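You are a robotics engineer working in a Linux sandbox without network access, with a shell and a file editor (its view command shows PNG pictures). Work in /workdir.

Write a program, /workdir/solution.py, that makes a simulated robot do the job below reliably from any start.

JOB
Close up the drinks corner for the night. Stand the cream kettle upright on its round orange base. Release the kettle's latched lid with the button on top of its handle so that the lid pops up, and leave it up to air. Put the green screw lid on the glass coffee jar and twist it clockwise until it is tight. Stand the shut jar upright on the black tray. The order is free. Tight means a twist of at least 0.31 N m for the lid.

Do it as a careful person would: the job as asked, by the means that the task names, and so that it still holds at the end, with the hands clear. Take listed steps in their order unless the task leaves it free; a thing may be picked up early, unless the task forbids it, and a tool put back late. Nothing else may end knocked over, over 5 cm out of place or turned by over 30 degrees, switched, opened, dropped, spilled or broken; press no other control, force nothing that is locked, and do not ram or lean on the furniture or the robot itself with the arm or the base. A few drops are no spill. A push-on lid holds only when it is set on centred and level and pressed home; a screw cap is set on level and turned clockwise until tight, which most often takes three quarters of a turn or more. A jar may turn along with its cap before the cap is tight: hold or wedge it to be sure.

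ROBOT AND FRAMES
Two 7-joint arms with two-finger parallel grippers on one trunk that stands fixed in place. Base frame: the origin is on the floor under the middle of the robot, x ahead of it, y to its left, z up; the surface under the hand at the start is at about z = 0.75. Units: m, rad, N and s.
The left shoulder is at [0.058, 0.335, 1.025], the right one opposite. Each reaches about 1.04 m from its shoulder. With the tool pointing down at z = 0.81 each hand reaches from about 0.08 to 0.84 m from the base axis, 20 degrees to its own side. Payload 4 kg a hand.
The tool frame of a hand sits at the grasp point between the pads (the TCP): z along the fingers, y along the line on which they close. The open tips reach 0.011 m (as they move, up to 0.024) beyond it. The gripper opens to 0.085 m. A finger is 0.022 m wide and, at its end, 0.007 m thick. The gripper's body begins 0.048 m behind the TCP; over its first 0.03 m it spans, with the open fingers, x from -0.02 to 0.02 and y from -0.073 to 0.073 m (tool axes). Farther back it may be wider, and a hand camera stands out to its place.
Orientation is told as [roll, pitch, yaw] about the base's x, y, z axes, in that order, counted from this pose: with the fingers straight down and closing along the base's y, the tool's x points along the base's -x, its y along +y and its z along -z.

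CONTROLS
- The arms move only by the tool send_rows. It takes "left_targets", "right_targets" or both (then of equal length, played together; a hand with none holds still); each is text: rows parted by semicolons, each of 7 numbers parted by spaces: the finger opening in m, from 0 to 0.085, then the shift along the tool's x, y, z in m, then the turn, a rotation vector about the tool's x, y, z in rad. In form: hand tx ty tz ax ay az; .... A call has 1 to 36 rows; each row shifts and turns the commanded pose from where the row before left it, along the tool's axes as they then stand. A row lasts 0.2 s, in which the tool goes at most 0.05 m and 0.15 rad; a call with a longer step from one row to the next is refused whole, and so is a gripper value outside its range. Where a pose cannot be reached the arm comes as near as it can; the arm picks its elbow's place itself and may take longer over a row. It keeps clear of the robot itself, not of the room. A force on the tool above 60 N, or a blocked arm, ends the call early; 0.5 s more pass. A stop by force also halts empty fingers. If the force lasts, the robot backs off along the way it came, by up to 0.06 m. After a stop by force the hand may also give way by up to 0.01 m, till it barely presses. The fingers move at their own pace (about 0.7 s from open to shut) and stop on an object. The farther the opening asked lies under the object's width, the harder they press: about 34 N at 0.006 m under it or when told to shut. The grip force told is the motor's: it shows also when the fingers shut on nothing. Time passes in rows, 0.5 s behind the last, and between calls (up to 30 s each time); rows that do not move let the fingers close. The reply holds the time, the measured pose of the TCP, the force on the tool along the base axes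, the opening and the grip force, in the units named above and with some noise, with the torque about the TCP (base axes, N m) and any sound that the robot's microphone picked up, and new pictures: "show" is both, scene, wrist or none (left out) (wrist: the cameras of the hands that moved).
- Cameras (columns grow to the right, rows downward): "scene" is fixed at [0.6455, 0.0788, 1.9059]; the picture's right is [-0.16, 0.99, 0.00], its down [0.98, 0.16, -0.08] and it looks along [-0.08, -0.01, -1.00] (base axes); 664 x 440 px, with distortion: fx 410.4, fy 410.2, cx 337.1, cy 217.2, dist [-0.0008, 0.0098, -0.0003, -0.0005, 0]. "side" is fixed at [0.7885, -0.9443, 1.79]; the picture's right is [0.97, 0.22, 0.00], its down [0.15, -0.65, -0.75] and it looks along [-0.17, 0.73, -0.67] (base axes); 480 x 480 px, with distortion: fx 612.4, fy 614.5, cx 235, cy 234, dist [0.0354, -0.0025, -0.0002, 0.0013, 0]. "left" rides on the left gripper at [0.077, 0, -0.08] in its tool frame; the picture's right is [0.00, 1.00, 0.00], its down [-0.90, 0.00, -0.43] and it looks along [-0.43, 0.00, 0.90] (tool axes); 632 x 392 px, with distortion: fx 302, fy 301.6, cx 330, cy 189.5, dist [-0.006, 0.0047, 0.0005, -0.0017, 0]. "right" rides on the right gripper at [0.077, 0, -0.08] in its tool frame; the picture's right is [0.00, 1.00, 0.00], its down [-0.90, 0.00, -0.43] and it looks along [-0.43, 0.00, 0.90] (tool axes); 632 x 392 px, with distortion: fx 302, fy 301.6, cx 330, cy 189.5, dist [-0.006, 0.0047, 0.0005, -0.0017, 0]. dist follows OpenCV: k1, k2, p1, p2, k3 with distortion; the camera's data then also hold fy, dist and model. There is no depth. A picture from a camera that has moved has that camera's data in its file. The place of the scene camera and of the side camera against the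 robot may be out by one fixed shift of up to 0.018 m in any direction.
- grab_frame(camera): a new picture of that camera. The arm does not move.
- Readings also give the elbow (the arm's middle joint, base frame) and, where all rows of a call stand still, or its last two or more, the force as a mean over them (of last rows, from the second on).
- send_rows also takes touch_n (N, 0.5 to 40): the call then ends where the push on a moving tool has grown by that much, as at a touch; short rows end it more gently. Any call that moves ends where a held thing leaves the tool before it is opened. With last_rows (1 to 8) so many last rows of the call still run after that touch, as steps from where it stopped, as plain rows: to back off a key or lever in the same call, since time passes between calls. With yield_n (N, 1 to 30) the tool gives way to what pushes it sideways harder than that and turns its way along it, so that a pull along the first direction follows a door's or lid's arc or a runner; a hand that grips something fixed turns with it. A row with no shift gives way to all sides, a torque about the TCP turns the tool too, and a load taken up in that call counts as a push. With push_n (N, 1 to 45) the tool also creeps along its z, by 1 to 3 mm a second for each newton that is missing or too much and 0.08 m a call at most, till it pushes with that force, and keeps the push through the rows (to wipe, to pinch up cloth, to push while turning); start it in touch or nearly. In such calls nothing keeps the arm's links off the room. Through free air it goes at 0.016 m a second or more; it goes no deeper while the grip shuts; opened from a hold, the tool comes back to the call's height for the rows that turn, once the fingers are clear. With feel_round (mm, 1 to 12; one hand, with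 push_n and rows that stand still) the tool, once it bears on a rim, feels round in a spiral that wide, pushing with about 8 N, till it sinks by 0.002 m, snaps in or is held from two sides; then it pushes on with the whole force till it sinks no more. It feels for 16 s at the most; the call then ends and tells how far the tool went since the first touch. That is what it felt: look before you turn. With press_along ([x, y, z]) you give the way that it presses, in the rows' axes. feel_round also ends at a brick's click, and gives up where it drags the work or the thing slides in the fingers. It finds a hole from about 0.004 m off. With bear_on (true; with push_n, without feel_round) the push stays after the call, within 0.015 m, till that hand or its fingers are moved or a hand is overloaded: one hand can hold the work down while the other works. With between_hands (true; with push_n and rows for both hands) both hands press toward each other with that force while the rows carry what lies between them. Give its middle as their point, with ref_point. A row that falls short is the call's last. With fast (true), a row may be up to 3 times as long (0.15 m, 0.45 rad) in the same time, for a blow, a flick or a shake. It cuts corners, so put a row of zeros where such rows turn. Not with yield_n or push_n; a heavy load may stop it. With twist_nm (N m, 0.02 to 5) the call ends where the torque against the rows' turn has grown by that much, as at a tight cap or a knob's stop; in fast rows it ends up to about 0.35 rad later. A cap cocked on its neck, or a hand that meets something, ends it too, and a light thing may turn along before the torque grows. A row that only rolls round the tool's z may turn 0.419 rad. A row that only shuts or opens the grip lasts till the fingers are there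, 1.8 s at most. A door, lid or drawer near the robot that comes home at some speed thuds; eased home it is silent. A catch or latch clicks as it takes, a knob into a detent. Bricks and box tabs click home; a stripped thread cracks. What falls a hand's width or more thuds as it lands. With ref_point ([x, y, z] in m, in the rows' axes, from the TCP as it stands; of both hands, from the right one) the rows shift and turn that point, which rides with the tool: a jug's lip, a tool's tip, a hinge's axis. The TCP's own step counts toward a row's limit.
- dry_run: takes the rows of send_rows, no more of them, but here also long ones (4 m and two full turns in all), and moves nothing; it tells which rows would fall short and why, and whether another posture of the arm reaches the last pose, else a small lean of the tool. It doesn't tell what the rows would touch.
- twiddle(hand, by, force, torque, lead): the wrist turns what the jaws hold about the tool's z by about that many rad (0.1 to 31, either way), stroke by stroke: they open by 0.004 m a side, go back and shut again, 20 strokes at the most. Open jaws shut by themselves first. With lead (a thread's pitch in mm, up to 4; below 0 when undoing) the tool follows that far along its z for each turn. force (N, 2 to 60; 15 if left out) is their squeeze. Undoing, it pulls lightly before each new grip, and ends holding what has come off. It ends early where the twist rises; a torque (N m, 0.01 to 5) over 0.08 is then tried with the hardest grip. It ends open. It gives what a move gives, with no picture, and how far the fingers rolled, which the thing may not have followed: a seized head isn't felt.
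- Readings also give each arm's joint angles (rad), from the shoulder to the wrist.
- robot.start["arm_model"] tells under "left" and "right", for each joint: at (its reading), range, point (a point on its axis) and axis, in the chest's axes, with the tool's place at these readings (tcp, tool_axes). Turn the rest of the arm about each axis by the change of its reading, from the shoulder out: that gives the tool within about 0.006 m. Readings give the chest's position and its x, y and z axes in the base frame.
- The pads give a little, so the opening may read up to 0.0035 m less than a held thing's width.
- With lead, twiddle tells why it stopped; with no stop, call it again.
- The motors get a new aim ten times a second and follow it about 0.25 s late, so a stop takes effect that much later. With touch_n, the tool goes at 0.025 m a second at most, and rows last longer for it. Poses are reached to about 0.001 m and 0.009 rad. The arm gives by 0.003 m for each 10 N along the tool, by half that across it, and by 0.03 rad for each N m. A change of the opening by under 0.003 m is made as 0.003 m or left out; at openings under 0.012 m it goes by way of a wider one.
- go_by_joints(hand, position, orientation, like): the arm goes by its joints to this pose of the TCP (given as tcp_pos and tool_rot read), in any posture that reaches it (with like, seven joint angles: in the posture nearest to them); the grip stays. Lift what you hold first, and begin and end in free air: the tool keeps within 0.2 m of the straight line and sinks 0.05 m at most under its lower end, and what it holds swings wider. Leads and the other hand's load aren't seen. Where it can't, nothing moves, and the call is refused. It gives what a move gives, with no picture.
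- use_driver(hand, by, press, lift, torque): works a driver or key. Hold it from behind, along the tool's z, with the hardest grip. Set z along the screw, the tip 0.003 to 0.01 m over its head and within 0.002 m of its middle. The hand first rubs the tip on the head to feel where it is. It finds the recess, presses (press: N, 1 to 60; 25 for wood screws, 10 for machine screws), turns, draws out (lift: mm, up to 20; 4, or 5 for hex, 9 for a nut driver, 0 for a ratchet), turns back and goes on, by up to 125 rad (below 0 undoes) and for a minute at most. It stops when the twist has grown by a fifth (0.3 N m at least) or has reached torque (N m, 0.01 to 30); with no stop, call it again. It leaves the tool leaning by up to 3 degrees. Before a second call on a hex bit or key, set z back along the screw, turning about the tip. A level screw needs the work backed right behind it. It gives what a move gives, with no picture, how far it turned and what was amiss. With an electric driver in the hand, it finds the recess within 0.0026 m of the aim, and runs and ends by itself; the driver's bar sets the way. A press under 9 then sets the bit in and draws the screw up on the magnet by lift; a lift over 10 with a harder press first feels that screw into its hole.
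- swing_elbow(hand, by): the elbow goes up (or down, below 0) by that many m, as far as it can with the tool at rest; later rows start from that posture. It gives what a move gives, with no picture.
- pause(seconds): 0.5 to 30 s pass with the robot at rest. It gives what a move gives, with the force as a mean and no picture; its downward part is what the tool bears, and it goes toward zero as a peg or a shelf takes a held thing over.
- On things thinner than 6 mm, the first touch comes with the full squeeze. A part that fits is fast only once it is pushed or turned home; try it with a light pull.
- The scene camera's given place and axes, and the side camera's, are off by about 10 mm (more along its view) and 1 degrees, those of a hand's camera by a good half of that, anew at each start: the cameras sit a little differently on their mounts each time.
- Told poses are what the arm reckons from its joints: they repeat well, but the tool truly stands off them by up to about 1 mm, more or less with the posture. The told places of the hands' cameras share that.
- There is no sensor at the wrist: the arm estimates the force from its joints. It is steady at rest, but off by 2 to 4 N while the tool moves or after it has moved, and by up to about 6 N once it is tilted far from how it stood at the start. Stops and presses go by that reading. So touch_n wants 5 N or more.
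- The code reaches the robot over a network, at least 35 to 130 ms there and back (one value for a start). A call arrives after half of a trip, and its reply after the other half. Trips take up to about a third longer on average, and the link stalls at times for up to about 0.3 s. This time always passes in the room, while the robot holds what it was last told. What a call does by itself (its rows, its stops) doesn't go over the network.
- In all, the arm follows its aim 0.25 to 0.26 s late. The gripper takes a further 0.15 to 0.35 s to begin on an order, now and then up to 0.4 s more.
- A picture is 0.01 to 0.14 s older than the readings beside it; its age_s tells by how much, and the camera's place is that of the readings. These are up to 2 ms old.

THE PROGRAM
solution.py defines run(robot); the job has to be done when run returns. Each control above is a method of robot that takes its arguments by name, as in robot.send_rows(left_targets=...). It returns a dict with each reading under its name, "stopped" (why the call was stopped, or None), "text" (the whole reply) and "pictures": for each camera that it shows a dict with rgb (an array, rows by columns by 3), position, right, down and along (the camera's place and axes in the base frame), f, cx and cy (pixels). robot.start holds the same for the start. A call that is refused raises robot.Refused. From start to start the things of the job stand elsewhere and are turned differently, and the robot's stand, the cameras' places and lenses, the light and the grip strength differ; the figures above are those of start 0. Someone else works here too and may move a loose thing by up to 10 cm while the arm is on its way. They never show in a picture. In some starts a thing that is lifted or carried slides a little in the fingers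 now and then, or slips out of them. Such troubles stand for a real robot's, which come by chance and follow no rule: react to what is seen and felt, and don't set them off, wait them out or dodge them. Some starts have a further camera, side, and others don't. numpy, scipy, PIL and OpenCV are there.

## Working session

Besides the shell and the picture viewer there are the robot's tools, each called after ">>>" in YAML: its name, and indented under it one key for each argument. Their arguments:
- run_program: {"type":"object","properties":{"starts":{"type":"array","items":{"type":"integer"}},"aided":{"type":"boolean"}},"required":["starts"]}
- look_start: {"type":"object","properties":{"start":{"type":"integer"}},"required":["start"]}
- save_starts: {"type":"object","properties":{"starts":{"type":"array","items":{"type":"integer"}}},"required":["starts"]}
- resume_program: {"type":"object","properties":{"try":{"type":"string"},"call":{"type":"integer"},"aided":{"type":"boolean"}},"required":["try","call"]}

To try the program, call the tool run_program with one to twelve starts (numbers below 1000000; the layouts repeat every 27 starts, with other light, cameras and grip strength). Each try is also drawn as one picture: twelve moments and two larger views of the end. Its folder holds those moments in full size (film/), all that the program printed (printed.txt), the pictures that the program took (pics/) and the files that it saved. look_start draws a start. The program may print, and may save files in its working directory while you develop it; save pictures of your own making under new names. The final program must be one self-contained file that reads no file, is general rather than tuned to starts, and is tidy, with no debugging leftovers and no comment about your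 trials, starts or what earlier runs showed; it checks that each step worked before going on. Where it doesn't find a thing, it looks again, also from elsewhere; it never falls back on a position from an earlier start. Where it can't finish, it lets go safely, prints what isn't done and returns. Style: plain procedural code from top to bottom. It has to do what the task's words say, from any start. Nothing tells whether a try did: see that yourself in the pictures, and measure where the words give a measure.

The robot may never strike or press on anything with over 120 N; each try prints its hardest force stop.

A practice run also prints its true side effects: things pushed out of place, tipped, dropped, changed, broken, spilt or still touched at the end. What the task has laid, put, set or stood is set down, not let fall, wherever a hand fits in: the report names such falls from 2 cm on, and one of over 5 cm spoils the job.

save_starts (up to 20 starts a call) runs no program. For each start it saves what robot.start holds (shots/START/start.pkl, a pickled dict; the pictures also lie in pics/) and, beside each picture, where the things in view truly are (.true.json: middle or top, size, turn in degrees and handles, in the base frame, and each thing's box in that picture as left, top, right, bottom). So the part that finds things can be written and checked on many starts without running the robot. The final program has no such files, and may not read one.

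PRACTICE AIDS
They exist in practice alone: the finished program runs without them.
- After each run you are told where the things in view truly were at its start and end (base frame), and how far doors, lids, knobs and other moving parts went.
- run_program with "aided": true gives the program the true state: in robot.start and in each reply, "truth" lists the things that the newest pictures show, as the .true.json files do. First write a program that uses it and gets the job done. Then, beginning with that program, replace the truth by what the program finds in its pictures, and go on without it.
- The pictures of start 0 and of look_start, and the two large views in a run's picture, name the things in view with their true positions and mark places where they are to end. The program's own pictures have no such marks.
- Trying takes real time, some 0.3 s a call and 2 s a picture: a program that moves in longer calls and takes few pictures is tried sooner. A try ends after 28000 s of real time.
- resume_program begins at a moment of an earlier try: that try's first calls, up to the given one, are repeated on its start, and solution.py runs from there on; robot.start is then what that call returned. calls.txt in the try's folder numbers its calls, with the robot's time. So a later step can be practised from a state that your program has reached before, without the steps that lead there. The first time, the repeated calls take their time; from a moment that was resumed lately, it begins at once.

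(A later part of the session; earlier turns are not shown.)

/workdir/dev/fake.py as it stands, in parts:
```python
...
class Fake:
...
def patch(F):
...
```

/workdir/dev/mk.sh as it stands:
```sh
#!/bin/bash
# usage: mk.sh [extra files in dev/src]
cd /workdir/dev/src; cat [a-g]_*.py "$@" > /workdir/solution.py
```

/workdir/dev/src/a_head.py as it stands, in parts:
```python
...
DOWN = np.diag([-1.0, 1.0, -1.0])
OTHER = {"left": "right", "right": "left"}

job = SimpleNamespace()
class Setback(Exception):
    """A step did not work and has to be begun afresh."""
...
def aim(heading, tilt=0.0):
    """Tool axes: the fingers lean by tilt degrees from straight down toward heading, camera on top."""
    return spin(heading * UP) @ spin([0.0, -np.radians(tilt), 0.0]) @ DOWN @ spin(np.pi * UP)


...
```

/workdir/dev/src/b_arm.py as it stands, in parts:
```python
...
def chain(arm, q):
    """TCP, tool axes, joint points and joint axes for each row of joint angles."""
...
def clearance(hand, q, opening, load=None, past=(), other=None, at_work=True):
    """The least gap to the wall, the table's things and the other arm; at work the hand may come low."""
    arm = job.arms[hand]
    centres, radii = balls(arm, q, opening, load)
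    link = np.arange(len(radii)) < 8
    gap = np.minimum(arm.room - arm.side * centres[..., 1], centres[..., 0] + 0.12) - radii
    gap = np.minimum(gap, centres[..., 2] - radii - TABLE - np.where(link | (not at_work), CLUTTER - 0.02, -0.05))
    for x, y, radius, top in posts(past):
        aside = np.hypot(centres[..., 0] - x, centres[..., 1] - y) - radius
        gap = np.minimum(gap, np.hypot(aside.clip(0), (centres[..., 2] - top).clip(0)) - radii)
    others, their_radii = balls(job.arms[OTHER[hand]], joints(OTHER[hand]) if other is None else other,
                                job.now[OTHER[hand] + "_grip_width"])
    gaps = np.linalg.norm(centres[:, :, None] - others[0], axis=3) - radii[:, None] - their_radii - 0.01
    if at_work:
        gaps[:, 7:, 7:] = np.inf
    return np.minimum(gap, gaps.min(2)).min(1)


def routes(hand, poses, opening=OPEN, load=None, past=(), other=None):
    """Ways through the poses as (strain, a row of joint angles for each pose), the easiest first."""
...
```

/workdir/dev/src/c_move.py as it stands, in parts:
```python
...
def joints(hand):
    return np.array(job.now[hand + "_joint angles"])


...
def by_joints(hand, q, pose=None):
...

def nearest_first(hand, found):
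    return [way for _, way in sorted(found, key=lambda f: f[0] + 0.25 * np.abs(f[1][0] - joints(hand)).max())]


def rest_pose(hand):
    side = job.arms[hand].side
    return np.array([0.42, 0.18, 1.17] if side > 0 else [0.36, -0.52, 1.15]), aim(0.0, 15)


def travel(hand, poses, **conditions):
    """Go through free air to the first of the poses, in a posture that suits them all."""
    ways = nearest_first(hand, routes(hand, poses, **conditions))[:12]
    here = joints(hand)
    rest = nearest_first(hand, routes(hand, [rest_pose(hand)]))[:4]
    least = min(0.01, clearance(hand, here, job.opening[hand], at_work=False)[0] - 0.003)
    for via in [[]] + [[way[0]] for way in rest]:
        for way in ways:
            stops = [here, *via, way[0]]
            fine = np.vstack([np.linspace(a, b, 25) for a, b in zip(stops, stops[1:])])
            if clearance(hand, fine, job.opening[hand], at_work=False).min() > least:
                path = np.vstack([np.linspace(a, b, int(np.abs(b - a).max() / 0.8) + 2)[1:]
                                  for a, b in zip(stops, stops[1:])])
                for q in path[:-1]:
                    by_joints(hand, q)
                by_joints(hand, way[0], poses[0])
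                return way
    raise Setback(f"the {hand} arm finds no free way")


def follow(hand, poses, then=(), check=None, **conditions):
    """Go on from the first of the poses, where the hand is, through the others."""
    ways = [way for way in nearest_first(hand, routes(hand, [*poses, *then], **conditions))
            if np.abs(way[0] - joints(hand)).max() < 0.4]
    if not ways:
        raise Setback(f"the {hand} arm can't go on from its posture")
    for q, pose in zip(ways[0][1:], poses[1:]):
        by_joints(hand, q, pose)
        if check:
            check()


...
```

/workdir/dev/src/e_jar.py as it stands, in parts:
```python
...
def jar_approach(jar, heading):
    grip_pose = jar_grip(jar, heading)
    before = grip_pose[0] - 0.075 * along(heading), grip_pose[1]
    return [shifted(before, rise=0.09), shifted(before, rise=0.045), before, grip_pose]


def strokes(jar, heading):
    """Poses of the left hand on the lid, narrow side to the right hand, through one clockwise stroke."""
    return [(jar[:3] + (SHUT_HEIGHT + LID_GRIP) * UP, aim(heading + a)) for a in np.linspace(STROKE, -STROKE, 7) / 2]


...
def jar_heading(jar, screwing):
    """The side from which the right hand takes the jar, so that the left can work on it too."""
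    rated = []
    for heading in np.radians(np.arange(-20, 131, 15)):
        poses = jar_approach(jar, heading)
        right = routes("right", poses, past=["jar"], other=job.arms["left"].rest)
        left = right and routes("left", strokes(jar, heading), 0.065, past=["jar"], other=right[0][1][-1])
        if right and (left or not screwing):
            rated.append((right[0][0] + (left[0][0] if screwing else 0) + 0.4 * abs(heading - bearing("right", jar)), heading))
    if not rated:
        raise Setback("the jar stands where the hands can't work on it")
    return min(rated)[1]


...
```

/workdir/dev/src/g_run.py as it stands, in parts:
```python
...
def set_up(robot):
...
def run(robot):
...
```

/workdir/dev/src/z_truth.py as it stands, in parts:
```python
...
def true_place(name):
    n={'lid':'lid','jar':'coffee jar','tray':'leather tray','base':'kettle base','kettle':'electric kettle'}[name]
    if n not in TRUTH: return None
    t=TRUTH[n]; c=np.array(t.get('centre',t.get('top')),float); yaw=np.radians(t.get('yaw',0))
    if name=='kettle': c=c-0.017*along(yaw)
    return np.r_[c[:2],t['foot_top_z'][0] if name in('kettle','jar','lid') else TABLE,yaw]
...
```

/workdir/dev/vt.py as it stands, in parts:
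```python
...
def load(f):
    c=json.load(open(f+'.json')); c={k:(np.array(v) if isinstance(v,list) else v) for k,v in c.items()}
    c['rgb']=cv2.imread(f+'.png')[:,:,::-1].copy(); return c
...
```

```bash
cd /workdir && cat dev/src/f_kettle.py dev/src/g_run.py dev/src/z_truth.py dev/fake.py
```

```text
# ---------------------------------------------------------------- the kettle

# The fingers take the handle's upright bar from the side, one through the loop. The hand is rolled so that
# the inner finger bears high on the bar and the outer one low: that lever keeps the full kettle level.
HANDLE_TILT, HANDLE_ROLL = 68, np.radians(36)
HANDLE_WIDTH = (BAR_THICK + PAD_WIDTH * np.sin(HANDLE_ROLL)) / np.cos(HANDLE_ROLL)
CARRY = TABLE + BASE_HEIGHT + PLUG_HEIGHT + 0.018
PULL_LIMIT = 0.04                   # how far the base may be drawn toward the robot


def handle_grip(kettle, side):
    R = aim(kettle[3] + side * np.pi / 2, HANDLE_TILT) @ spin(side * HANDLE_ROLL * UP)
    return shifted((kettle[:3] + BAR * along(kettle[3]) + 0.087 * UP, R), back=0.007)


def handle_approach(kettle, side):
    grip_pose = handle_grip(kettle, side)
    return [shifted(grip_pose, 0.07, 0.09), shifted(grip_pose, 0.07, 0.045), shifted(grip_pose, 0.07), grip_pose]


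def kettle_conditions(side):
    p, R = handle_grip(np.zeros(4), side)
    load = SimpleNamespace(weight=KETTLE_WEIGHT, radius=KETTLE_RADIUS, middle=R.T @ (0.06 * UP - p))
    return dict(opening=HANDLE_WIDTH, load=load, past=["kettle"])


def carry_poses(kettle, goal, side):
    """Lift, turn on the spot, go in a bow that keeps the handle from the things beside it, and lower."""
    begin = wrap(kettle[3] + side * np.pi / 2) - side * np.pi / 2
    places = [np.r_[kettle[:2], CARRY, a] for a in np.linspace(begin, goal[3], int(abs(goal[3] - begin) / 0.2) + 2)]
    way = goal[:2] - kettle[:2]
    bow = np.array([0.3 * way[0], min(way[1], 0.1)])
    for t in np.linspace(0, 1, int(np.linalg.norm(way) / 0.045) + 2)[1:]:
        places.append(np.r_[kettle[:2] + 2 * t * (1 - t) * bow + t * t * way, CARRY, goal[3]])
    return [handle_grip(place, side) for place in places + [goal]]


def seat_choices(base, side, most):
    """The least pull on the base that lets the shoulder bear the kettle there, and the places it then has."""
    for pull in np.arange(0, most + 0.001, 0.01):
        spot = base[:3] - pull * along(bearing("left", base)) + BASE_HEIGHT * UP
        headings = bearing("left", base) + np.radians(np.arange(-20, 21, 8) + (40 if side < 0 else -4))
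        goals = [np.r_[spot, heading - side * np.pi / 2] for heading in headings]
        rated = [(found[0][0], i) for i, goal in enumerate(goals)
                 if (found := routes("left", [handle_grip(goal, side)], **kettle_conditions(side)))]
        if rated:
            return pull, [goals[i] for _, i in sorted(rated)]
    return None, []


def carry_plan(kettle, seats):
    """The easiest (strain, side, pull, goal) for carrying the kettle from a place; None if there is none."""
    plans = []
    for side, (pull, goals) in seats.items():
        if goals and routes("left", handle_approach(kettle, side), **kettle_conditions(side)):
            for goal in goals[:3]:
                poses = handle_approach(kettle, side) + carry_poses(kettle, goal, side)
                if found := routes("left", poses, **kettle_conditions(side)):
                    plans.append((found[0][0] + 60 * pull, side, pull, goal))
                    break
    return min(plans, key=lambda plan: plan[0], default=None)


def turn_kettle(kettle, seats):
    """Pinch the handle from behind and slide the kettle round on the table to where it can be lifted."""
    def pinch(place, tilt):
        return place[:3] + BAR * along(place[3]) + 0.1 * UP, aim(place[3] + np.pi, tilt)

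    moves = [(pull, np.radians(angle)) for pull in (0, 0.06, 0.12, 0.18) for angle in range(-120, 121, 20)]
    for pull, angle in sorted(moves, key=lambda move: 10 * move[0] + abs(move[1]))[1:]:
        goal = kettle + np.r_[-pull * along(bearing("left", kettle)), angle]
        plan = carry_plan(goal, seats)
        if not plan or plan[0] - 60 * plan[2] > 1.5:
            continue
        places = [kettle + t * (goal - kettle) for t in np.linspace(0, 1, int(max(pull / 0.03, abs(angle) / 0.15)) + 2)]
        choices = [(0.01 * abs(tilt - 30), [shifted(pinch(kettle, tilt), 0.07, 0.04), shifted(pinch(kettle, tilt), 0.07)]
                    + [pinch(place, tilt) for place in places]) for tilt in (15, 30, 45)]
        if poses := easiest("left", choices, opening=0.05, past=["kettle"]):
            break
    else:
        raise Setback("the kettle stands where it can't be taken")
    grip("left", 0.05)
    travel("left", poses, opening=0.05, past=["kettle"])
    reach("left", poses[1])
    confirm("kettle")
    reach("left", poses[2], step=0.01, touch_n=15)
    grip("left", 0.0)
    follow("left", poses[2:], opening=0.05, past=["kettle"])
    job.places["kettle"] = goal
    grip("left", 0.05)
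    withdraw("left")


def pull_base(base, pull):
    """Draw the base a little toward the shoulder by its centre plug."""
    toward = -pull * along(bearing("left", base))

    def pinch(place, R):
        return place[:3] + (BASE_HEIGHT + 0.0015) * UP - R @ [-PAD_WIDTH / 2, 0, 0.0232], R

    choices = []
    for tilt in (45, 55):
        for off in (0.0, -0.3, 0.3):
            p, R = pinch(base, aim(bearing("left", base) + off, tilt))
            choices.append((0.5 * abs(off) + 0.02 * tilt, [(p + rise * UP, R) for rise in (0.16, 0.11, 0.06, 0.0)] + [(p + toward, R)]))
    poses = easiest("left", choices, opening=0.055)
    if poses is None:
        raise Setback("the base lies out of reach")
    grip("left", 0.055)
    travel("left", poses, opening=0.055)
    follow("left", poses[:3], poses[3:], opening=0.055)
    base = confirm("base")
    p, R = pinch(base, poses[3][1])
    reach("left", (p + 0.015 * UP, R))
    slide("left", (p, R), step=0.004, touch_n=8)
    if grip("left", 0.0) > 0.01:
        reach("left", (job.aimed["left"][0] + toward, R), step=0.004)
        job.places["base"] = base + np.r_[toward, 0]
    grip("left", 0.055)
    reach("left", shifted(job.aimed["left"], rise=0.17))


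def check_handle():
    if not -0.004 < job.now["left_grip_width"] - HANDLE_WIDTH < 0.005 or job.now["left_grasp_force"] < 4:
        raise Setback("the handle does not sit well between the fingers")


def take_kettle(kettle, side, goal):
    """Close the left hand on the handle; return where the kettle then stands."""
    poses = handle_approach(kettle, side)
    onward = carry_poses(kettle, goal, side)
    grip("left", OPEN)
    travel("left", poses + onward, **kettle_conditions(side))
    follow("left", poses[:3], poses[3:] + onward, **kettle_conditions(side))
    kettle = confirm("kettle")
    grip_pose = handle_grip(kettle, side)
    grip("left", HANDLE_WIDTH + 0.009)
    reach("left", shifted(grip_pose, 0.045), step=0.01)
    reach("left", grip_pose, step=0.005, touch_n=12)
    job.holds["left"], job.taken_at["left"] = "kettle", grip_pose
    grip("left", HANDLE_WIDTH - 0.0025)
    check_handle()
    return kettle


def burden():
    """The downward force and the tilting moment that the left hand feels."""
    return -job.now["left_wrist_force"][2], np.hypot(*job.now["left_moment"][:2])


def seat_kettle(seat):
    """Lower the kettle over the base's plug; where it lands on the plug, try round about."""
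    offsets = [np.zeros(3)] + [r * along(a + r * 50) for r, n in ((0.006, 6), (0.011, 10)) for a in np.arange(n) * 2 * np.pi / n]
    for offset in offsets:
        pose = seat[0] + offset, seat[1]
        reach("left", shifted(pose, rise=PLUG_HEIGHT + 0.007), step=0.005)
        reach("left", shifted(pose, rise=PLUG_HEIGHT + 0.003), step=0.002)
        free = burden()
        reach("left", shifted(pose, rise=0.004), step=0.003)
        if np.dot(np.subtract(free, burden()), (1, 10)) < 6:
            reach("left", shifted(pose, rise=-0.005), step=0.003)
            if np.dot(np.subtract(free, burden()), (1, 10)) < 5:
                break
            return
        reach("left", shifted(pose, rise=PLUG_HEIGHT + 0.007), step=0.005)
        check_handle()
    raise Setback("the kettle did not sink onto its base")


def kettle_to_base():
    for _ in range(5):
        base = locate("base")
        job.base_home = base if job.base_home is None else job.base_home
        job.arms["left"].room = max(job.arms["left"].room, base[1] + BASE_RADIUS + 0.012)
        seats = {side: seat_choices(base, side, PULL_LIMIT - apart(base, job.base_home)) for side in (1, -1)}
        kettle = locate("kettle")
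        plan = carry_plan(kettle, seats)
        if plan is None:
            turn_kettle(kettle, seats)
        elif plan[2] > 0:
            pull_base(base, min(plan[2] + 0.005, PULL_LIMIT - apart(base, job.base_home)))
        else:
            break
    else:
        raise Setback("the arm can't carry the kettle as far as its base")
    _, side, _, goal = plan
    kettle = take_kettle(kettle, side, goal)
    poses = carry_poses(kettle, goal, side)
    reach("left", poses[0], step=0.005)
    check_handle()
    follow("left", poses[:-1], poses[-1:], check_handle, **kettle_conditions(side))
    seat_kettle(kettle_in_hand(poses[-1], goal))
    job.holds["left"], job.places["kettle"] = None, goal
    job.aimed["left"] = job.aimed["left"]
    grip("left", HANDLE_WIDTH + 0.009)
    withdraw("left")


def pop_lid():
    kettle = locate("kettle")

    def on_button(place, R):
        return place[:3] + BUTTON * along(place[3]) + BUTTON_HEIGHT * UP - R @ [-PAD_WIDTH / 2, 0, 0.0245], R

    choices = []
    for side in (1, -1):
        for off in (0.0, 0.35):
            for tilt in (35, 45, 55, 65):
                pose = on_button(kettle, aim(kettle[3] + side * (np.pi / 2 + off), tilt))
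                choices.append((0.02 * abs(tilt - 45) + off, [shifted(pose, 0.05, 0.04), shifted(pose, rise=0.015), pose]))
    poses = easiest("left", choices, opening=0.0, past=["kettle"])
    if poses is None:
        raise Setback("the lid's button is out of reach")
    grip("left", 0.0)
    travel("left", poses, opening=0.0, past=["kettle"])
    kettle = confirm("kettle")
    pose = on_button(kettle, poses[2][1])
    reach("left", shifted(pose, rise=0.008), step=0.015)
    slide("left", shifted(pose, rise=-0.01), step=0.002, touch_n=8)
    print("click" in job.now["text"])
    away = pose[0] + 0.03 * UP + 0.02 * along(kettle[3]), pose[1]
    slide("left", away, step=0.01)
    slide("left", shifted(away, 0.1, 0.03))
    job.lid_up = True


# ---------------------------------------------------------------- the job

def set_up(robot):
    job.robot, job.now = robot, robot.start
    job.arms = {hand: model_arm(robot.start, hand) for hand in OTHER}
    job.aimed = {hand: pose_of(hand) for hand in OTHER}
    job.opening = dict.fromkeys(OTHER, OPEN)
    job.holds, job.taken_at = dict.fromkeys(OTHER), {}
    job.places, job.mount = {}, np.zeros(6)
    job.lid_up, job.base_home = False, None
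    job.arms["left"].rest = routes("left", [rest_pose("left")], other=np.zeros(7))[0][1][0]


def run(robot):
    set_up(robot)
    travel("right", [rest_pose("right")])
    survey()
    calibrate()
    close_jar()
    jar_to_tray()
    kettle_to_base()
    pop_lid()
    locate("kettle")
# ---- practice: truth in place of vision
import pickle
LOG=[]; TRUTH={}
def snap(tag='',cam='left'):
    r=job.robot.grab_frame(camera=cam)
    for t in r.get('truth',[]): TRUTH[t['name']]=t
    if 'pictures' in r:
        pic=dict(r['pictures'][cam]); pic['rgb']=cv2.imencode('.png',pic['rgb'])[1]
        LOG.append(dict(tag=tag,cam=cam,pic=pic,truth=r.get('truth',[]),now={k:v for k,v in job.now.items() if k not in ('pictures','truth','arm_model')}))
        pickle.dump(LOG,open('log.pkl','wb'))
def true_place(name):
    n={'lid':'lid','jar':'coffee jar','tray':'leather tray','base':'kettle base','kettle':'electric kettle'}[name]
    if n not in TRUTH: return None
    t=TRUTH[n]; c=np.array(t.get('centre',t.get('top')),float); yaw=np.radians(t.get('yaw',0))
    if name=='kettle': c=c-0.017*along(yaw)
    return np.r_[c[:2],t['foot_top_z'][0] if name in('kettle','jar','lid') else TABLE,yaw]
def survey():
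    for t in job.robot.start.get('truth',[]): TRUTH[t['name']]=t
    for x,y,d in SURVEY:
        look_at(np.array([x,y,TABLE]),d); snap('survey')
    for n in VIEWS: job.places[n]=true_place(n)
def calibrate():
    lid=job.places['lid']
    for hd,tilt,d,ang in ((-60,16,0.25,0.28),(0,45,0.27,0.28),(0,10,0.36,0.1),(70,20,0.25,0.35),(110,16,0.28,0.28)):
        try: travel('left',[view_pose(lid[:3]+LID_HEIGHT*UP,np.radians(hd),tilt,d,ang)]); snap('calib')
        except Setback as e: print('calib',hd,e)
def locate(name,heading=None):
    for i in range(3):
        g=job.places[name]; h,d,a=VIEWS[name]
        look_at(g[:3]+h*UP,d,a,heading); snap('locate '+name); job.places[name]=p=true_place(name)
        if apart(p,g)>0.003: print('MOVED',name,np.round(g,3),np.round(p,3),job.now['clock'])
        if apart(p,g)<0.02: return p
def confirm(name):
    g=job.places[name]; snap('confirm '+name); job.places[name]=p=true_place(name)
    if apart(p,g)>0.003: print('MOVED at confirm',name,np.round(g,3),np.round(p,3),job.now['clock'])
    if apart(p,g)>0.01: raise Setback('moved')
    return p
def lid_in_hand():
    snap('lid in hand'); p,R=pose_of('left'); c=np.array(TRUTH['lid']['centre'])+0.013*UP; m=R.T@(c-p); print('lid in hand',np.round(m*1000,1),TRUTH['lid'].get('tilt')); return np.array([0,0,LID_GRIP]) if np.abs(m-[0,0,LID_GRIP]).max()<0.002 else m
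def kettle_in_hand(seat,goal):
    snap('kettle over'); k=true_place('kettle'); print('kettle over base',np.round((k-goal)[:3]*1000,1),TRUTH['electric kettle'].get('tilt'),job.now['left_grip_width'],job.now['left_grasp_force'],np.round(np.degrees(goal[3])),shoulder_torque(job.arms['left'],joints('left'),kettle_conditions(job.side)['load']).round(1)); return seat
_take=take_kettle
def take_kettle(kettle,side,goal):
    job.side=side; k=_take(kettle,side,goal); snap('kettle closed'); print('kettle taken side',side,job.now['left_grip_width'],job.now['left_grasp_force']); return k
_burden=burden
def burden():
    b=_burden(); print('  burden %.1f %.2f z %.4f'%(*b,pose_of('left')[0][2]),end=';'); return b
def traced(f):
    def g(*a,**k):
        r=f(*a,**k); print('[%s %.0fs]'%(f.__name__,job.now['clock']),end=' '); return r
    return g
for _n in ('pick_lid','take_jar','set_lid_on','screw_tight','jar_to_tray','turn_kettle','pull_base','seat_kettle','pop_lid'): globals()[_n]=traced(globals()[_n])
"""Kinematic stand-in to test planning on all layouts."""
import sys,pickle,time,traceback,numpy as np
sys.path.insert(0,'/workdir')
import solution as Z
LAY=pickle.load(open('/workdir/tmp/lay.pkl','rb'))
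class Fake:
    class Refused(Exception): pass
    def __init__(s,n,lay=None):
        s.start=pickle.load(open(f'/workdir/shots/{n}/start.pkl','rb')); s.st=dict(s.start); s.L=lay or LAY[n%27]
        s.arm={h:Z.model_arm(s.start,h) for h in Z.OTHER}; s.q={h:np.array(s.start[h+'_joint angles']) for h in Z.OTHER}; s.t=0; s.calls=0; s.worst=9; s.sing=9
    def out(s,stopped=None):
        s.calls+=1; r=dict(s.st); r['stopped']=stopped; r['clock']=s.t
        for h in Z.OTHER:
            p,R,_,_=Z.chain(s.arm[h],s.q[h]); r[h+'_tcp_pos']=p[0]; r[h+'_tool_rot']=Z.Rotation.from_matrix(R[0]@Z.DOWN).as_euler('xyz'); r[h+'_joint angles']=s.q[h]
        return r
    def ik(s,h,q,p,R):
        for _ in range(4):
            tp,tR,P,W=Z.chain(s.arm[h],q); J=np.concatenate([np.cross(W[0],tp[0]-P[0]),W[0]],1).T
            e=np.r_[p-tp[0],Z.turn_of(R@tR[0].T)]; q=q+J.T@np.linalg.solve(J@J.T+1e-5*np.eye(6),e)
        return q
    def go_by_joints(s,hand,position,orientation,like):
        q=s.ik(hand,np.array(like),np.array(position),Z.Rotation.from_euler('xyz',orientation).as_matrix()@Z.DOWN); s.t+=0.7+2.5*np.abs(q-s.q[hand]).max(); s.q[hand]=q; return s.out()
    def send_rows(s,**k):
        h='left' if 'left_targets' in k else 'right'; p,R=(v[0] for v in Z.chain(s.arm[h],s.q[h])[:2]); stop=None
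        for row in k[h+'_targets'].split(';'):
            v=np.array(row.split(),float); assert np.linalg.norm(v[1:4])<=0.05 and np.linalg.norm(v[4:])<=0.15
            p=p+R@v[1:4]; R=R@Z.spin(v[4:]); s.q[h]=s.ik(h,s.q[h],p,R); s.t+=0.2
            q=s.q[h]; sl=np.minimum(q-s.arm[h].range[:,0],s.arm[h].range[:,1]-q).min()
            if sl<0.04 or abs(q[5])<0.12: print('!row',h,sys._getframe(3).f_code.co_name,sys._getframe(4).f_code.co_name,np.round(q,2),end=' ')
        held=Z.job.holds[h]; w=v[0]
        if held=='lid' or (w==0 and h=='left' and Z.job.lid_stage): w=max(w,0.053)
        elif held=='jar': w=max(w,0.064)
        elif w==0: w=0.02
        s.st[h+'_grip_width']=w; s.st[h+'_grasp_force']=20
        if k.get('touch_n')==7: stop='touch'
        return s.out(stop)
    def grab_frame(s,camera): return {}
def patch(F):
    Z.job.lid_stage=True
    def tp(name):
        if name in Z.job.places: return Z.job.places[name]
        v=F.L[name]; return np.r_[v[:2],0.75,v[2] if len(v)>2 else 0]
    Z.true_place=tp; Z.lid_in_hand=lambda: np.array([0,0,Z.LID_GRIP])
    def kih(seat,goal): print('tq',Z.shoulder_torque(Z.job.arms['left'],Z.joints('left'),Z.kettle_conditions(Z.job.side)['load']).round(1),'phi',round(np.degrees(goal[3])),'pulled %.3f'%Z.apart(Z.job.places['base'],Z.job.base_home),end=' '); return seat
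    Z.kettle_in_hand=kih
    n=[0]
    def tw(): n[0]+=1; return 0.0 if n[0]<6 else 0.1*(n[0]-6)
    Z.twist_on_jar=tw
    m=[0]
    def bu(): m[0]+=1; return (12,1.3) if m[0]<3 else (3,0.3)
    Z.burden=bu
if __name__=='__main__':
  import io,contextlib,re
  for n in (map(int,sys.argv[1].split(',')) if len(sys.argv)>1 else range(27)):
    F=Fake(n); patch(F); t=time.time(); o=io.StringIO()
    try:
        with contextlib.redirect_stdout(o): Z.run(F)
        res='ok'
    except Z.Setback as e: res='FAIL %s @ %s'%(e,[f.name for f in traceback.extract_tb(e.__traceback__)][2:])
    txt=re.sub(r'\[(pick_lid|take_jar|set_lid_on|screw_tight|jar_to_tray|seat_kettle|pop_lid) \d+s\] |lid screwed on.*|kettle taken|left_el.*|0.0\d+ 20|right_.*|[^\[\]]*chest.*','',o.getvalue()).replace('\n',' ')
    print(n,res,'%ds %d calls cpu %.0f'%(F.t,F.calls,time.time()-t),txt[:330])
```

```bash
cd /workdir && cat dev/lay.py | head -40; dev/mk.sh z_truth.py; cat > tmp/dbg1.py <<'E'
import sys; sys.path.insert(0,'/workdir/dev'); sys.path.insert(0,'/workdir')
import fake, numpy as np
Z=fake.Z
np.set_printoptions(precision=3,suppress=True,linewidth=200)
F=fake.Fake(1); fake.patch(F); Z.set_up(F)
for n in Z.VIEWS: Z.job.places[n]=Z.true_place(n)
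print(Z.job.places)
jar=Z.job.places['jar']
for h in np.radians(np.arange(-20,131,15)):
    poses=Z.jar_approach(jar,h)
    right=Z.routes('right',poses,past=['jar'],other=Z.job.arms['left'].rest)
    left=right and Z.routes('left',Z.strokes(jar,h),0.065,past=['jar'],other=right[0][1][-1])
    print(round(np.degrees(h)),len(right),right[0][0] if right else None,len(left) if left else 0, [len(Z.routes('right',[p],past=['jar'],other=Z.job.arms['left'].rest)) for p in poses])
E
python tmp/dbg1.py
```

```text
import json,glob,pickle,numpy as np
out={}
for s in range(27):
    T={}; cups=[]
    for s2 in (s,s+27):
      for f in glob.glob(f'shots/{s2}/pics/*.true.json'):
        d=json.load(open(f))
        for t in (d['things'] if isinstance(d,dict) else d):
            T[t['name']]=t
            if t['name']=='stoneware cup' and t['centre'] not in cups: cups.append(t['centre'])
    c=lambda n: np.array(T[n].get('centre',T[n].get('top'))[:2]) if n in T else None
    out[s]=dict(kettle=np.r_[c('kettle lid'),np.radians(T['electric kettle']['yaw'])],base=c('kettle base'),jar=c('coffee jar'),lid=c('lid') if 'lid' in T else np.array([0.47,0.2]),tray=np.r_[c('leather tray'),np.radians(T['leather tray']['yaw'])],cups=cups)
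    o=out[s]; print(s,'K',o['kettle'][:2],T['electric kettle']['yaw'],'B',o['base'],'J',o['jar'],'L',c('lid'),'T',o['tray'][:2],T['leather tray']['yaw'],'cup',[x[:2] for x in cups if x[1]>-0.01][:2])
pickle.dump(out,open('tmp/lay.pkl','wb'))
{'lid': array([0.47, 0.2 , 0.75, 0.  ]), 'jar': array([0.415, 0.286, 0.75 , 0.   ]), 'tray': array([ 0.423, -0.069,  0.75 ,  1.1  ]), 'base': array([0.887, 0.247, 0.75 , 0.   ]), 'kettle': array([ 0.69 ,  0.14 ,  0.75 , -1.571])}
-20 0 None 0 [0, 0, 0, 0]
-5 0 None 0 [24, 28, 0, 0]
10 0 None 0 [24, 24, 0, 0]
25 0 None 0 [26, 24, 0, 0]
40 0 None 0 [25, 24, 0, 0]
55 0 None 0 [24, 18, 0, 0]
70 0 None 0 [38, 36, 0, 0]
85 0 None 0 [32, 32, 0, 0]
100 0 None 0 [32, 32, 0, 0]
115 0 None 0 [32, 32, 0, 0]
130 0 None 0 [30, 30, 0, 0]
```

```bash
cd /workdir && sed -i 's/link = np.arange(len(radii)) < 8/link = np.arange(len(radii)) < 6/' dev/src/b_arm.py && dev/mk.sh z_truth.py && python tmp/dbg1.py && timeout 550 python dev/fake.py 0,1,2,3,4,5 2>&1 | cut -c1-420
```

```text
{'lid': array([0.47, 0.2 , 0.75, 0.  ]), 'jar': array([0.415, 0.286, 0.75 , 0.   ]), 'tray': array([ 0.423, -0.069,  0.75 ,  1.1  ]), 'base': array([0.887, 0.247, 0.75 , 0.   ]), 'kettle': array([ 0.69 ,  0.14 ,  0.75 , -1.571])}
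-20 0 None 0 [0, 0, 0, 0]
-5 24 0.22888645907536165 14 [24, 28, 28, 39]
10 24 0.09009524621810439 10 [24, 24, 24, 30]
25 26 0.07956686110068555 10 [26, 24, 23, 26]
40 25 0.14099696239951937 12 [25, 24, 25, 29]
55 17 0.3528225174656182 13 [24, 18, 20, 20]
70 38 0.30272656106132567 14 [38, 36, 35, 35]
85 32 0.0927394406045957 22 [32, 32, 34, 38]
100 32 0.07673616270021369 29 [32, 32, 34, 42]
115 32 0.07106372880203585 29 [32, 32, 32, 36]
130 0 None 0 [30, 30, 0, 0]
0 FAIL the right arm finds no free way @ ['close_jar', 'g', 'take_jar', 'travel'] 67s 32 calls cpu 1 calib 0 the left arm finds no free way 
1 FAIL the lid turns without getting tight @ ['close_jar', 'g', 'screw_tight'] 222s 121 calls cpu 1 calib 0 the left arm finds no free way 
2 FAIL the right arm finds no free way @ ['close_jar', 'g', 'take_jar', 'travel'] 63s 31 calls cpu 0 calib 0 the left arm finds no free way 
3 FAIL the right arm finds no free way @ ['close_jar', 'g', 'take_jar', 'travel'] 65s 32 calls cpu 0 calib 0 the left arm finds no free way 
4 FAIL the lid turns without getting tight @ ['close_jar', 'g', 'screw_tight'] 215s 116 calls cpu 1 calib 0 the left arm finds no free way 
5 FAIL the right arm finds no free way @ ['close_jar', 'g', 'take_jar', 'travel'] 71s 35 calls cpu 0 calib 0 the left arm finds no free way 
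```

```bash
cd /workdir && cat > tmp/dbg2.py <<'E'
import sys; sys.path.insert(0,'/workdir/dev'); sys.path.insert(0,'/workdir')
import fake, numpy as np
Z=fake.Z
np.set_printoptions(precision=3,suppress=True,linewidth=200)
tr=Z.travel
def travel(hand,poses,**c):
    try: return tr(hand,poses,**c)
    except Z.Setback:
        print('FAIL',hand,poses[0][0],poses[0][1][:,2]); ways=Z.nearest_first(hand,Z.routes(hand,poses,**c)); print(len(ways),Z.joints(hand), Z.job.places['jar'])
        for w in ways[:5]:
            fine=np.linspace(Z.joints(hand),w[0],13); print(w[0],Z.clearance(hand,fine,Z.job.opening[hand],at_work=False))
        raise
Z.travel=travel
for n in map(int,sys.argv[1].split(',')):
    F=fake.Fake(n); fake.patch(F)
    try: Z.run(F)
    except Z.Setback as e: print(e)
E
python tmp/dbg2.py 0,2 2>&1 | cut -c1-200
```

```text
FAIL left [0.391 0.2   0.901] [ 0.707  0.    -0.707]
0 [-0.223  0.375 -0.329  1.878 -0.163  0.755  1.082] [0.383 0.208 0.75  0.   ]
calib 0 the left arm finds no free way
[pick_lid 56s] FAIL right [0.31  0.174 0.897] [ 0.867  0.404 -0.292]
14 [-2.084  0.382 -1.87   1.588  0.307  1.409  0.23 ] [0.383 0.208 0.75  0.   ]
[ 1.274  0.952 -0.487  2.075 -1.151 -1.561  0.32 ] [ 0.042  0.076  0.123  0.12   0.129  0.159  0.187  0.123  0.061  0.003 -0.007 -0.022  0.036]
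[ 1.18   1.006 -0.631  2.072 -1.109 -1.675  0.373] [ 0.042  0.074  0.122  0.114  0.12   0.147  0.194  0.135  0.069  0.005 -0.016 -0.029  0.046]
[ 1.099  1.07  -0.763  2.069 -1.061 -1.786  0.431] [ 0.042  0.073  0.119  0.107  0.11   0.134  0.179  0.149  0.079  0.006 -0.022 -0.034  0.046]
[ 1.38   0.91  -0.332  2.079 -1.186 -1.444  0.272] [ 0.042  0.078  0.124  0.125  0.137  0.171  0.169  0.115  0.054 -0.001  0.004 -0.015  0.019]
[ 1.496  0.882 -0.168  2.084 -1.215 -1.327  0.226] [ 0.042  0.08   0.126  0.129  0.145  0.182  0.155  0.108  0.049  0.002 -0.005 -0.007  0.005]
the right arm finds no free way
FAIL left [0.341 0.25  0.901] [ 0.707  0.    -0.707]
0 [-0.115  0.256  0.001  2.032 -0.37   0.776  1.419] [0.521 0.105 0.75  0.   ]
calib 0 the left arm finds no free way
[pick_lid 59s] FAIL right [0.441 0.091 0.897] [ 0.942  0.166 -0.292]
19 [-2.083  0.382 -1.868  1.589  0.307  1.409  0.232] [0.521 0.105 0.75  0.   ]
[ 0.987  0.953 -0.487  2.072 -1.127 -1.552  0.329] [ 0.042  0.072  0.116  0.116  0.118  0.138  0.106  0.056  0.016 -0.027 -0.008 -0.018  0.046]
[ 1.093  0.911 -0.332  2.076 -1.162 -1.437  0.278] [ 0.042  0.074  0.119  0.121  0.126  0.15   0.095  0.052  0.008 -0.026 -0.008 -0.01   0.046]
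[ 1.209  0.883 -0.168  2.081 -1.191 -1.32   0.229] [ 0.042  0.076  0.123  0.125  0.134  0.142  0.089  0.051  0.006 -0.016 -0.001 -0.002  0.044]
[ 0.893  1.007 -0.631  2.069 -1.086 -1.665  0.385] [ 0.042  0.071  0.112  0.111  0.11   0.126  0.121  0.067  0.023 -0.025 -0.01  -0.024  0.046]
[ 1.33   0.87   0.001  2.085 -1.214 -1.203  0.182] [ 0.042  0.078  0.124  0.128  0.14   0.13   0.085  0.049  0.01   0.001 -0.009  0.006  0.043]
the right arm finds no free way
```

```bash
cd /workdir && python - <<'E'
import re
p='dev/src/c_move.py'; s=open(p).read()
a=s.index('def nearest_first'); b=s.index('def follow')
new='''def nearest_first(hand, found):
    return [way for _, way in sorted(found, key=lambda f: f[0] + np.linalg.norm(JOINT_COST * (f[1][0] - joints(hand))))]


def rest_pose(hand):
    if hand == "left":
        return np.array([0.42, 0.18, 1.17]), aim(0.0, 15)
    return np.array([0.36, -0.5, 1.05]), aim(0.0, 55)


def free_path(hand, goal):
    """Postures that lead to a goal through free air: straight, or else by way of one posture to the side."""
    arm, here, opening = job.arms[hand], joints(hand), job.opening[hand]
    least = min(0.01, clearance(hand, np.array([here, goal]), opening, at_work=False).min() - 0.003)
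    scatter = np.random.default_rng(0).normal(size=(400, 7)) * np.linspace(0, 0.8, 400)[:, None]
    for vias in np.split(((here + goal) / 2 + scatter).clip(arm.range[:, 0] + 0.15, arm.range[:, 1] - 0.15), 20):
        fine = np.concatenate([np.linspace(here, vias, 20), np.linspace(vias, goal, 20)])
        free = clearance(hand, fine.reshape(-1, 7), opening, at_work=False).reshape(40, -1).min(0) > least
        for via in vias[free & (vias[:, 3] > 0.4) & (vias[:, 1] > 0.1)]:
            stops = [here, goal] if np.allclose(via, (here + goal) / 2) else [here, via, goal]
            return [q for a, b in zip(stops, stops[1:])
                    for q in np.linspace(a, b, int(np.abs(JOINT_COST * (b - a)).max() / 0.25) + 2)[1:]]
    return None


def travel(hand, poses, **conditions):
    """Go through free air to the first of the poses, in a posture that suits them all."""
    for way in nearest_first(hand, routes(hand, poses, **conditions))[:6]:
        if path := free_path(hand, way[0]):
            for q in path[:-1]:
                by_joints(hand, q)
            by_joints(hand, way[0], poses[0])
            return
    raise Setback(f"the {hand} arm finds no free way")


'''
s=s[:a]+new+s[b:]
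open(p,'w').write(s)
p='dev/src/a_head.py'; s=open(p).read()
s=s.replace('OTHER = {','JOINT_COST = np.array([0.3, 0.3, 0.25, 0.3, 0.15, 0.2, 0.1])\nOTHER = {')
open(p,'w').write(s)
p='dev/fake.py'; s=open(p).read()
s=s.replace("return 0.0 if n[0]<6 else 0.1*(n[0]-6)","return 0.0 if n[0]<6 else 0.6*(n[0]%2==1)+0.0")
open(p,'w').write(s)
p='dev/src/z_truth.py'; s=open(p).read()
s=s.replace("(0,45,0.27,0.28)","(20,40,0.32,0.28)")
open(p,'w').write(s)
E
dev/mk.sh z_truth.py; timeout 550 python dev/fake.py 2>&1 | cut -c1-300
```

```text
0 FAIL the right arm finds no free way @ ['travel'] 0s 0 calls cpu 1 
1 FAIL the right arm finds no free way @ ['travel'] 0s 0 calls cpu 1 
2 FAIL the right arm finds no free way @ ['travel'] 0s 0 calls cpu 1 
3 FAIL the right arm finds no free way @ ['travel'] 0s 0 calls cpu 1 
4 FAIL the right arm finds no free way @ ['travel'] 0s 0 calls cpu 1 
5 FAIL the right arm finds no free way @ ['travel'] 0s 0 calls cpu 1 
6 FAIL the right arm finds no free way @ ['travel'] 0s 0 calls cpu 1 
7 FAIL the right arm finds no free way @ ['travel'] 0s 0 calls cpu 1 
8 FAIL the right arm finds no free way @ ['travel'] 0s 0 calls cpu 1 
9 FAIL the right arm finds no free way @ ['travel'] 0s 0 calls cpu 1 
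10 FAIL the right arm finds no free way @ ['travel'] 0s 0 calls cpu 1 
11 FAIL the right arm finds no free way @ ['travel'] 0s 0 calls cpu 1 
12 FAIL the right arm finds no free way @ ['travel'] 0s 0 calls cpu 1 
13 FAIL the right arm finds no free way @ ['travel'] 0s 0 calls cpu 1 
14 FAIL the right arm finds no free way @ ['travel'] 0s 0 calls cpu 1 
15 FAIL the right arm finds no free way @ ['travel'] 0s 0 calls cpu 1 
16 FAIL the right arm finds no free way @ ['travel'] 0s 0 calls cpu 1 
17 FAIL the right arm finds no free way @ ['travel'] 0s 0 calls cpu 1 
18 FAIL the right arm finds no free way @ ['travel'] 0s 0 calls cpu 1 
19 FAIL the right arm finds no free way @ ['travel'] 0s 0 calls cpu 1 
20 FAIL the right arm finds no free way @ ['travel'] 0s 0 calls cpu 1 
21 FAIL the right arm finds no free way @ ['travel'] 0s 0 calls cpu 1 
22 FAIL the right arm finds no free way @ ['travel'] 0s 0 calls cpu 1 
23 FAIL the right arm finds no free way @ ['travel'] 0s 0 calls cpu 1 
24 FAIL the right arm finds no free way @ ['travel'] 0s 0 calls cpu 1 
25 FAIL the right arm finds no free way @ ['travel'] 0s 0 calls cpu 1 
26 FAIL the right arm finds no free way @ ['travel'] 0s 0 calls cpu 1 
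```

```bash
cd /workdir && cat > tmp/dbg3.py <<'E'
import sys; sys.path.insert(0,'/workdir/dev'); sys.path.insert(0,'/workdir')
import fake, numpy as np
Z=fake.Z
np.set_printoptions(precision=2,suppress=True,linewidth=200)
F=fake.Fake(1); fake.patch(F); Z.set_up(F)
print(Z.job.arms['right'].range.T, Z.job.arms['right'].lengths, Z.job.arms['right'].shoulder)
for p,a in (([0.36,-0.5,1.05],(0,55)),([0.42,-0.45,1.05],(0,40)),([0.42,-0.45,1.1],(0.0,30)),([0.45,-0.42,1.05],(0.3,45))):
    r=Z.routes('right',[(np.array(p),Z.aim(*a))]); print(p,a,len(r)); 
    for s,w in r[:3]: print(round(s,2),w[0])
E
python tmp/dbg3.py
```

```text
[[-3.05 -2.2  -3.05  0.03 -3.05 -2.04 -3.05]
 [ 3.05  2.2   3.05  2.53  3.05  2.04  3.05]] [0.42 0.31 0.31] [ 0.06 -0.33  1.02]
[0.36, -0.5, 1.05] (0, 55) 2
1.03 [ 2.88  0.19 -2.16  2.43  2.01 -0.84 -1.07]
1.04 [ 2.88  0.19 -2.16  2.43 -1.14  0.84  2.08]
[0.42, -0.45, 1.05] (0, 40) 29
0.5 [ 1.38  0.34  2.41  2.27  2.11 -0.99 -1.58]
0.5 [ 1.38  0.34  2.41  2.27 -1.03  0.99  1.57]
0.51 [ 1.22  0.41  2.34  2.27  2.06 -1.09 -1.52]
[0.42, -0.45, 1.1] (0.0, 30) 31
0.02 [ 1.48  0.32  2.4   1.99 -0.69  1.14  1.13]
0.02 [ 1.48  0.32  2.4   1.98  2.45 -1.14 -2.01]
0.03 [ 1.32  0.38  2.33  1.99  2.37 -1.21 -1.93]
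[0.45, -0.42, 1.05] (0.3, 45) 31
0.36 [-2.22  0.29 -1.75  2.19  2.56 -0.52 -1.85]
0.36 [-2.22  0.29 -1.75  2.19 -0.59  0.52  1.3 ]
0.45 [ 0.99  0.3   2.04  2.24  1.97 -1.18 -1.22]
```

```bash
cd /workdir && cat > tmp/dbg3.py <<'E'
import sys; sys.path.insert(0,'/workdir/dev'); sys.path.insert(0,'/workdir')
import fake, numpy as np
Z=fake.Z
np.set_printoptions(precision=2,suppress=True,linewidth=200)
F=fake.Fake(1); fake.patch(F); Z.set_up(F)
for h,q in (('right',[-0.4,0.35,0,1.35,0,1.3,0]),('right',[-0.4,0.35,0,1.35,0,1.3,1.57]),('right',[-0.4,0.35,0,1.35,0,1.3,-1.57]),('right',[-0.35,0.35,0,1.45,0,0.9,0]),('left',[-0.3,0.35,0,1.2,0,1.3,0])):
    p,R,_,_=Z.chain(Z.job.arms[h],np.array(q)); print(h,q,p[0],'x',R[0][:,0],'z',R[0][:,2], Z.clearance(h,np.array(q),0.085,at_work=False))
import pickle
for s in range(0,27,3):
    st=pickle.load(open(f'shots/{s}/start.pkl','rb')); print(np.array(st['left_joint angles']),np.array(st['right_joint angles']),np.array(st['left_tcp_pos']),np.array(st['right_tcp_pos']),np.array(st['chest position']))
E
python tmp/dbg3.py
```

```text
right [-0.4, 0.35, 0, 1.35, 0, 1.3, 0] [ 0.52 -0.52  1.07] x [ 0.91 -0.39  0.14] z [ 0.13 -0.05 -0.99] [0.11]
right [-0.4, 0.35, 0, 1.35, 0, 1.3, 1.57] [ 0.52 -0.52  1.07] x [0.39 0.92 0.  ] z [ 0.13 -0.05 -0.99] [0.12]
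right [-0.4, 0.35, 0, 1.35, 0, 1.3, -1.57] [ 0.52 -0.52  1.07] x [-0.39 -0.92  0.  ] z [ 0.13 -0.05 -0.99] [0.08]
right [-0.35, 0.35, 0, 1.45, 0, 0.9, 0] [ 0.61 -0.53  1.07] x [ 0.85 -0.31  0.43] z [ 0.4  -0.15 -0.9 ] [0.11]
left [-0.3, 0.35, 0, 1.2, 0, 1.3, 0] [0.58 0.49 1.13] x [0.91 0.28 0.29] z [ 0.27  0.08 -0.96] [-0.09]
[-0.48  0.08 -0.78  1.49  0.06  1.59  2.85] [ 0.22  0.35 -0.45  1.22  0.15  1.61  2.5 ] [0.38 0.25 1.14] [ 0.45 -0.11  1.12] [-0.   -0.    1.02]
[-0.25  0.19 -0.71  1.54  0.13  1.45  2.68] [-0.04  0.34 -0.7   1.45  0.22  1.44  2.48] [0.41 0.21 1.09] [ 0.44 -0.15  1.07] [-0.    0.    1.02]
[ 1.13  0.26  1.76  1.35 -0.27  1.83 -2.58] [ 0.77  0.3   0.    1.25 -0.    1.59  2.37] [0.38 0.39 1.2 ] [ 0.38 -0.02  1.12] [-0.   -0.    1.02]
[-0.    0.03 -0.22  1.51  0.01  1.6   2.93] [ 0.33  0.38 -0.35  1.19  0.13  1.59  2.48] [0.38 0.26 1.14] [ 0.45 -0.09  1.11] [-0.    0.    1.02]
[ 0.12 -0.01 -0.02  1.42  0.    1.73  3.  ] [ 0.68  0.21 -0.02  1.25  0.01  1.68  2.45] [0.36 0.28 1.19] [ 0.37 -0.07  1.16] [ 0.   -0.    1.02]
[ 0.07  0.05 -0.18  1.44  0.01  1.64  2.9 ] [ 0.09  0.32 -0.55  1.33  0.17  1.54  2.52] [0.39 0.25 1.16] [ 0.44 -0.14  1.11] [-0.   -0.    1.02]
[ 0.79 -0.08  0.63  1.5   0.05  1.7   2.98] [ 0.61  0.27 -0.17  1.45  0.05  1.42  2.37] [0.35 0.3  1.18] [ 0.37 -0.05  1.07] [-0.    0.    1.02]
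[ 0.23  0.28  0.59  1.35 -0.15  1.55 -2.81] [0.79 0.33 0.   1.28 0.   1.53 2.35] [0.48 0.41 1.11] [ 0.38 -0.01  1.1 ] [ 0.   -0.    1.02]
[ 0.16 -0.   -0.01  1.58  0.    1.56  2.97] [ 0.63  0.17 -0.03  1.35  0.01  1.63  2.48] [0.37 0.27 1.13] [ 0.36 -0.1   1.15] [-0.   -0.    1.02]
```

```bash
cd /workdir && python - <<'E'
p='dev/src/c_move.py'; s=open(p).read()
a=s.index('def rest_pose'); b=s.index('def free_path')
s=s[:a]+s[b:]
s=s.replace('''def follow(''','''def rest(hand):
    for q in free_path(hand, REST[hand]) or []:
        by_joints(hand, q)


def follow(''')
open(p,'w').write(s)
p='dev/src/a_head.py'; s=open(p).read()
s=s.replace('JOINT_COST =','REST = {"left": np.array([0.3, 0.3, 0, 1.2, 0, 1.4, 0]), "right": np.array([-0.4, 0.3, 0, 1.4, 0, 1.3, 0])}\nJOINT_COST =')
open(p,'w').write(s)
import re
for f in ('e_jar','g_run'):
    p=f'dev/src/{f}.py'; s=open(p).read()
    s=s.replace('travel("right", [rest_pose("right")])','rest("right")').replace('job.arms["left"].rest)','REST["left"])')
    s=re.sub(r'    job.arms\["left"\].rest = .*\n','',s)
    open(p,'w').write(s)
E
dev/mk.sh z_truth.py; timeout 550 python dev/fake.py 2>&1 | cut -c1-300
```

```text
0 FAIL the lid turns without getting tight @ ['close_jar', 'g', 'screw_tight'] 230s 109 calls cpu 2 
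1 FAIL the lid turns without getting tight @ ['close_jar', 'g', 'screw_tight'] 228s 110 calls cpu 1 
2 FAIL the lid turns without getting tight @ ['close_jar', 'g', 'screw_tight'] 224s 110 calls cpu 2 
3 FAIL the right arm finds no free way @ ['close_jar', 'g', 'take_jar', 'travel'] 69s 24 calls cpu 2 
4 FAIL the lid turns without getting tight @ ['close_jar', 'g', 'screw_tight'] 224s 110 calls cpu 1 
5 FAIL the right arm finds no free way @ ['close_jar', 'g', 'take_jar', 'travel'] 76s 27 calls cpu 1 
6 FAIL the lid turns without getting tight @ ['close_jar', 'g', 'screw_tight'] 224s 115 calls cpu 1 
7 FAIL the lid turns without getting tight @ ['close_jar', 'g', 'screw_tight'] 226s 113 calls cpu 1 
8 FAIL the lid turns without getting tight @ ['close_jar', 'g', 'screw_tight'] 220s 108 calls cpu 1 
9 FAIL the lid turns without getting tight @ ['close_jar', 'g', 'screw_tight'] 223s 108 calls cpu 1 
10 FAIL the right arm finds no free way @ ['close_jar', 'g', 'take_jar', 'travel'] 64s 22 calls cpu 2 
11 FAIL the left arm can't go on from its posture @ ['close_jar', 'g', 'set_lid_on', 'follow'] 91s 35 calls cpu 1 calib 20 the left arm finds no free way 
12 FAIL the lid turns without getting tight @ ['close_jar', 'g', 'screw_tight'] 217s 107 calls cpu 1 
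13 FAIL the lid turns without getting tight @ ['close_jar', 'g', 'screw_tight'] 220s 108 calls cpu 1 calib 20 the left arm finds no free way 
14 FAIL the lid turns without getting tight @ ['close_jar', 'g', 'screw_tight'] 223s 110 calls cpu 1 
15 FAIL the lid turns without getting tight @ ['close_jar', 'g', 'screw_tight'] 220s 108 calls cpu 1 
16 FAIL the lid turns without getting tight @ ['close_jar', 'g', 'screw_tight'] 230s 112 calls cpu 1 
17 FAIL the lid turns without getting tight @ ['close_jar', 'g', 'screw_tight'] 231s 113 calls cpu 1 
18 FAIL the lid turns without getting tight @ ['close_jar', 'g', 'screw_tight'] 232s 112 calls cpu 2 
19 FAIL the lid turns without getting tight @ ['close_jar', 'g', 'screw_tight'] 227s 111 calls cpu 1 
20 FAIL the lid turns without getting tight @ ['close_jar', 'g', 'screw_tight'] 225s 110 calls cpu 1 
21 FAIL the lid turns without getting tight @ ['close_jar', 'g', 'screw_tight'] 226s 111 calls cpu 1 
22 FAIL the lid turns without getting tight @ ['close_jar', 'g', 'screw_tight'] 226s 113 calls cpu 1 
23 FAIL the lid turns without getting tight @ ['close_jar', 'g', 'screw_tight'] 224s 111 calls cpu 1 
24 FAIL the lid turns without getting tight @ ['close_jar', 'g', 'screw_tight'] 224s 109 calls cpu 1 
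25 FAIL the lid turns without getting tight @ ['close_jar', 'g', 'screw_tight'] 211s 108 calls cpu 1 
26 FAIL the right arm finds no free way @ ['close_jar', 'g', 'take_jar', 'travel'] 68s 24 calls cpu 2 
```

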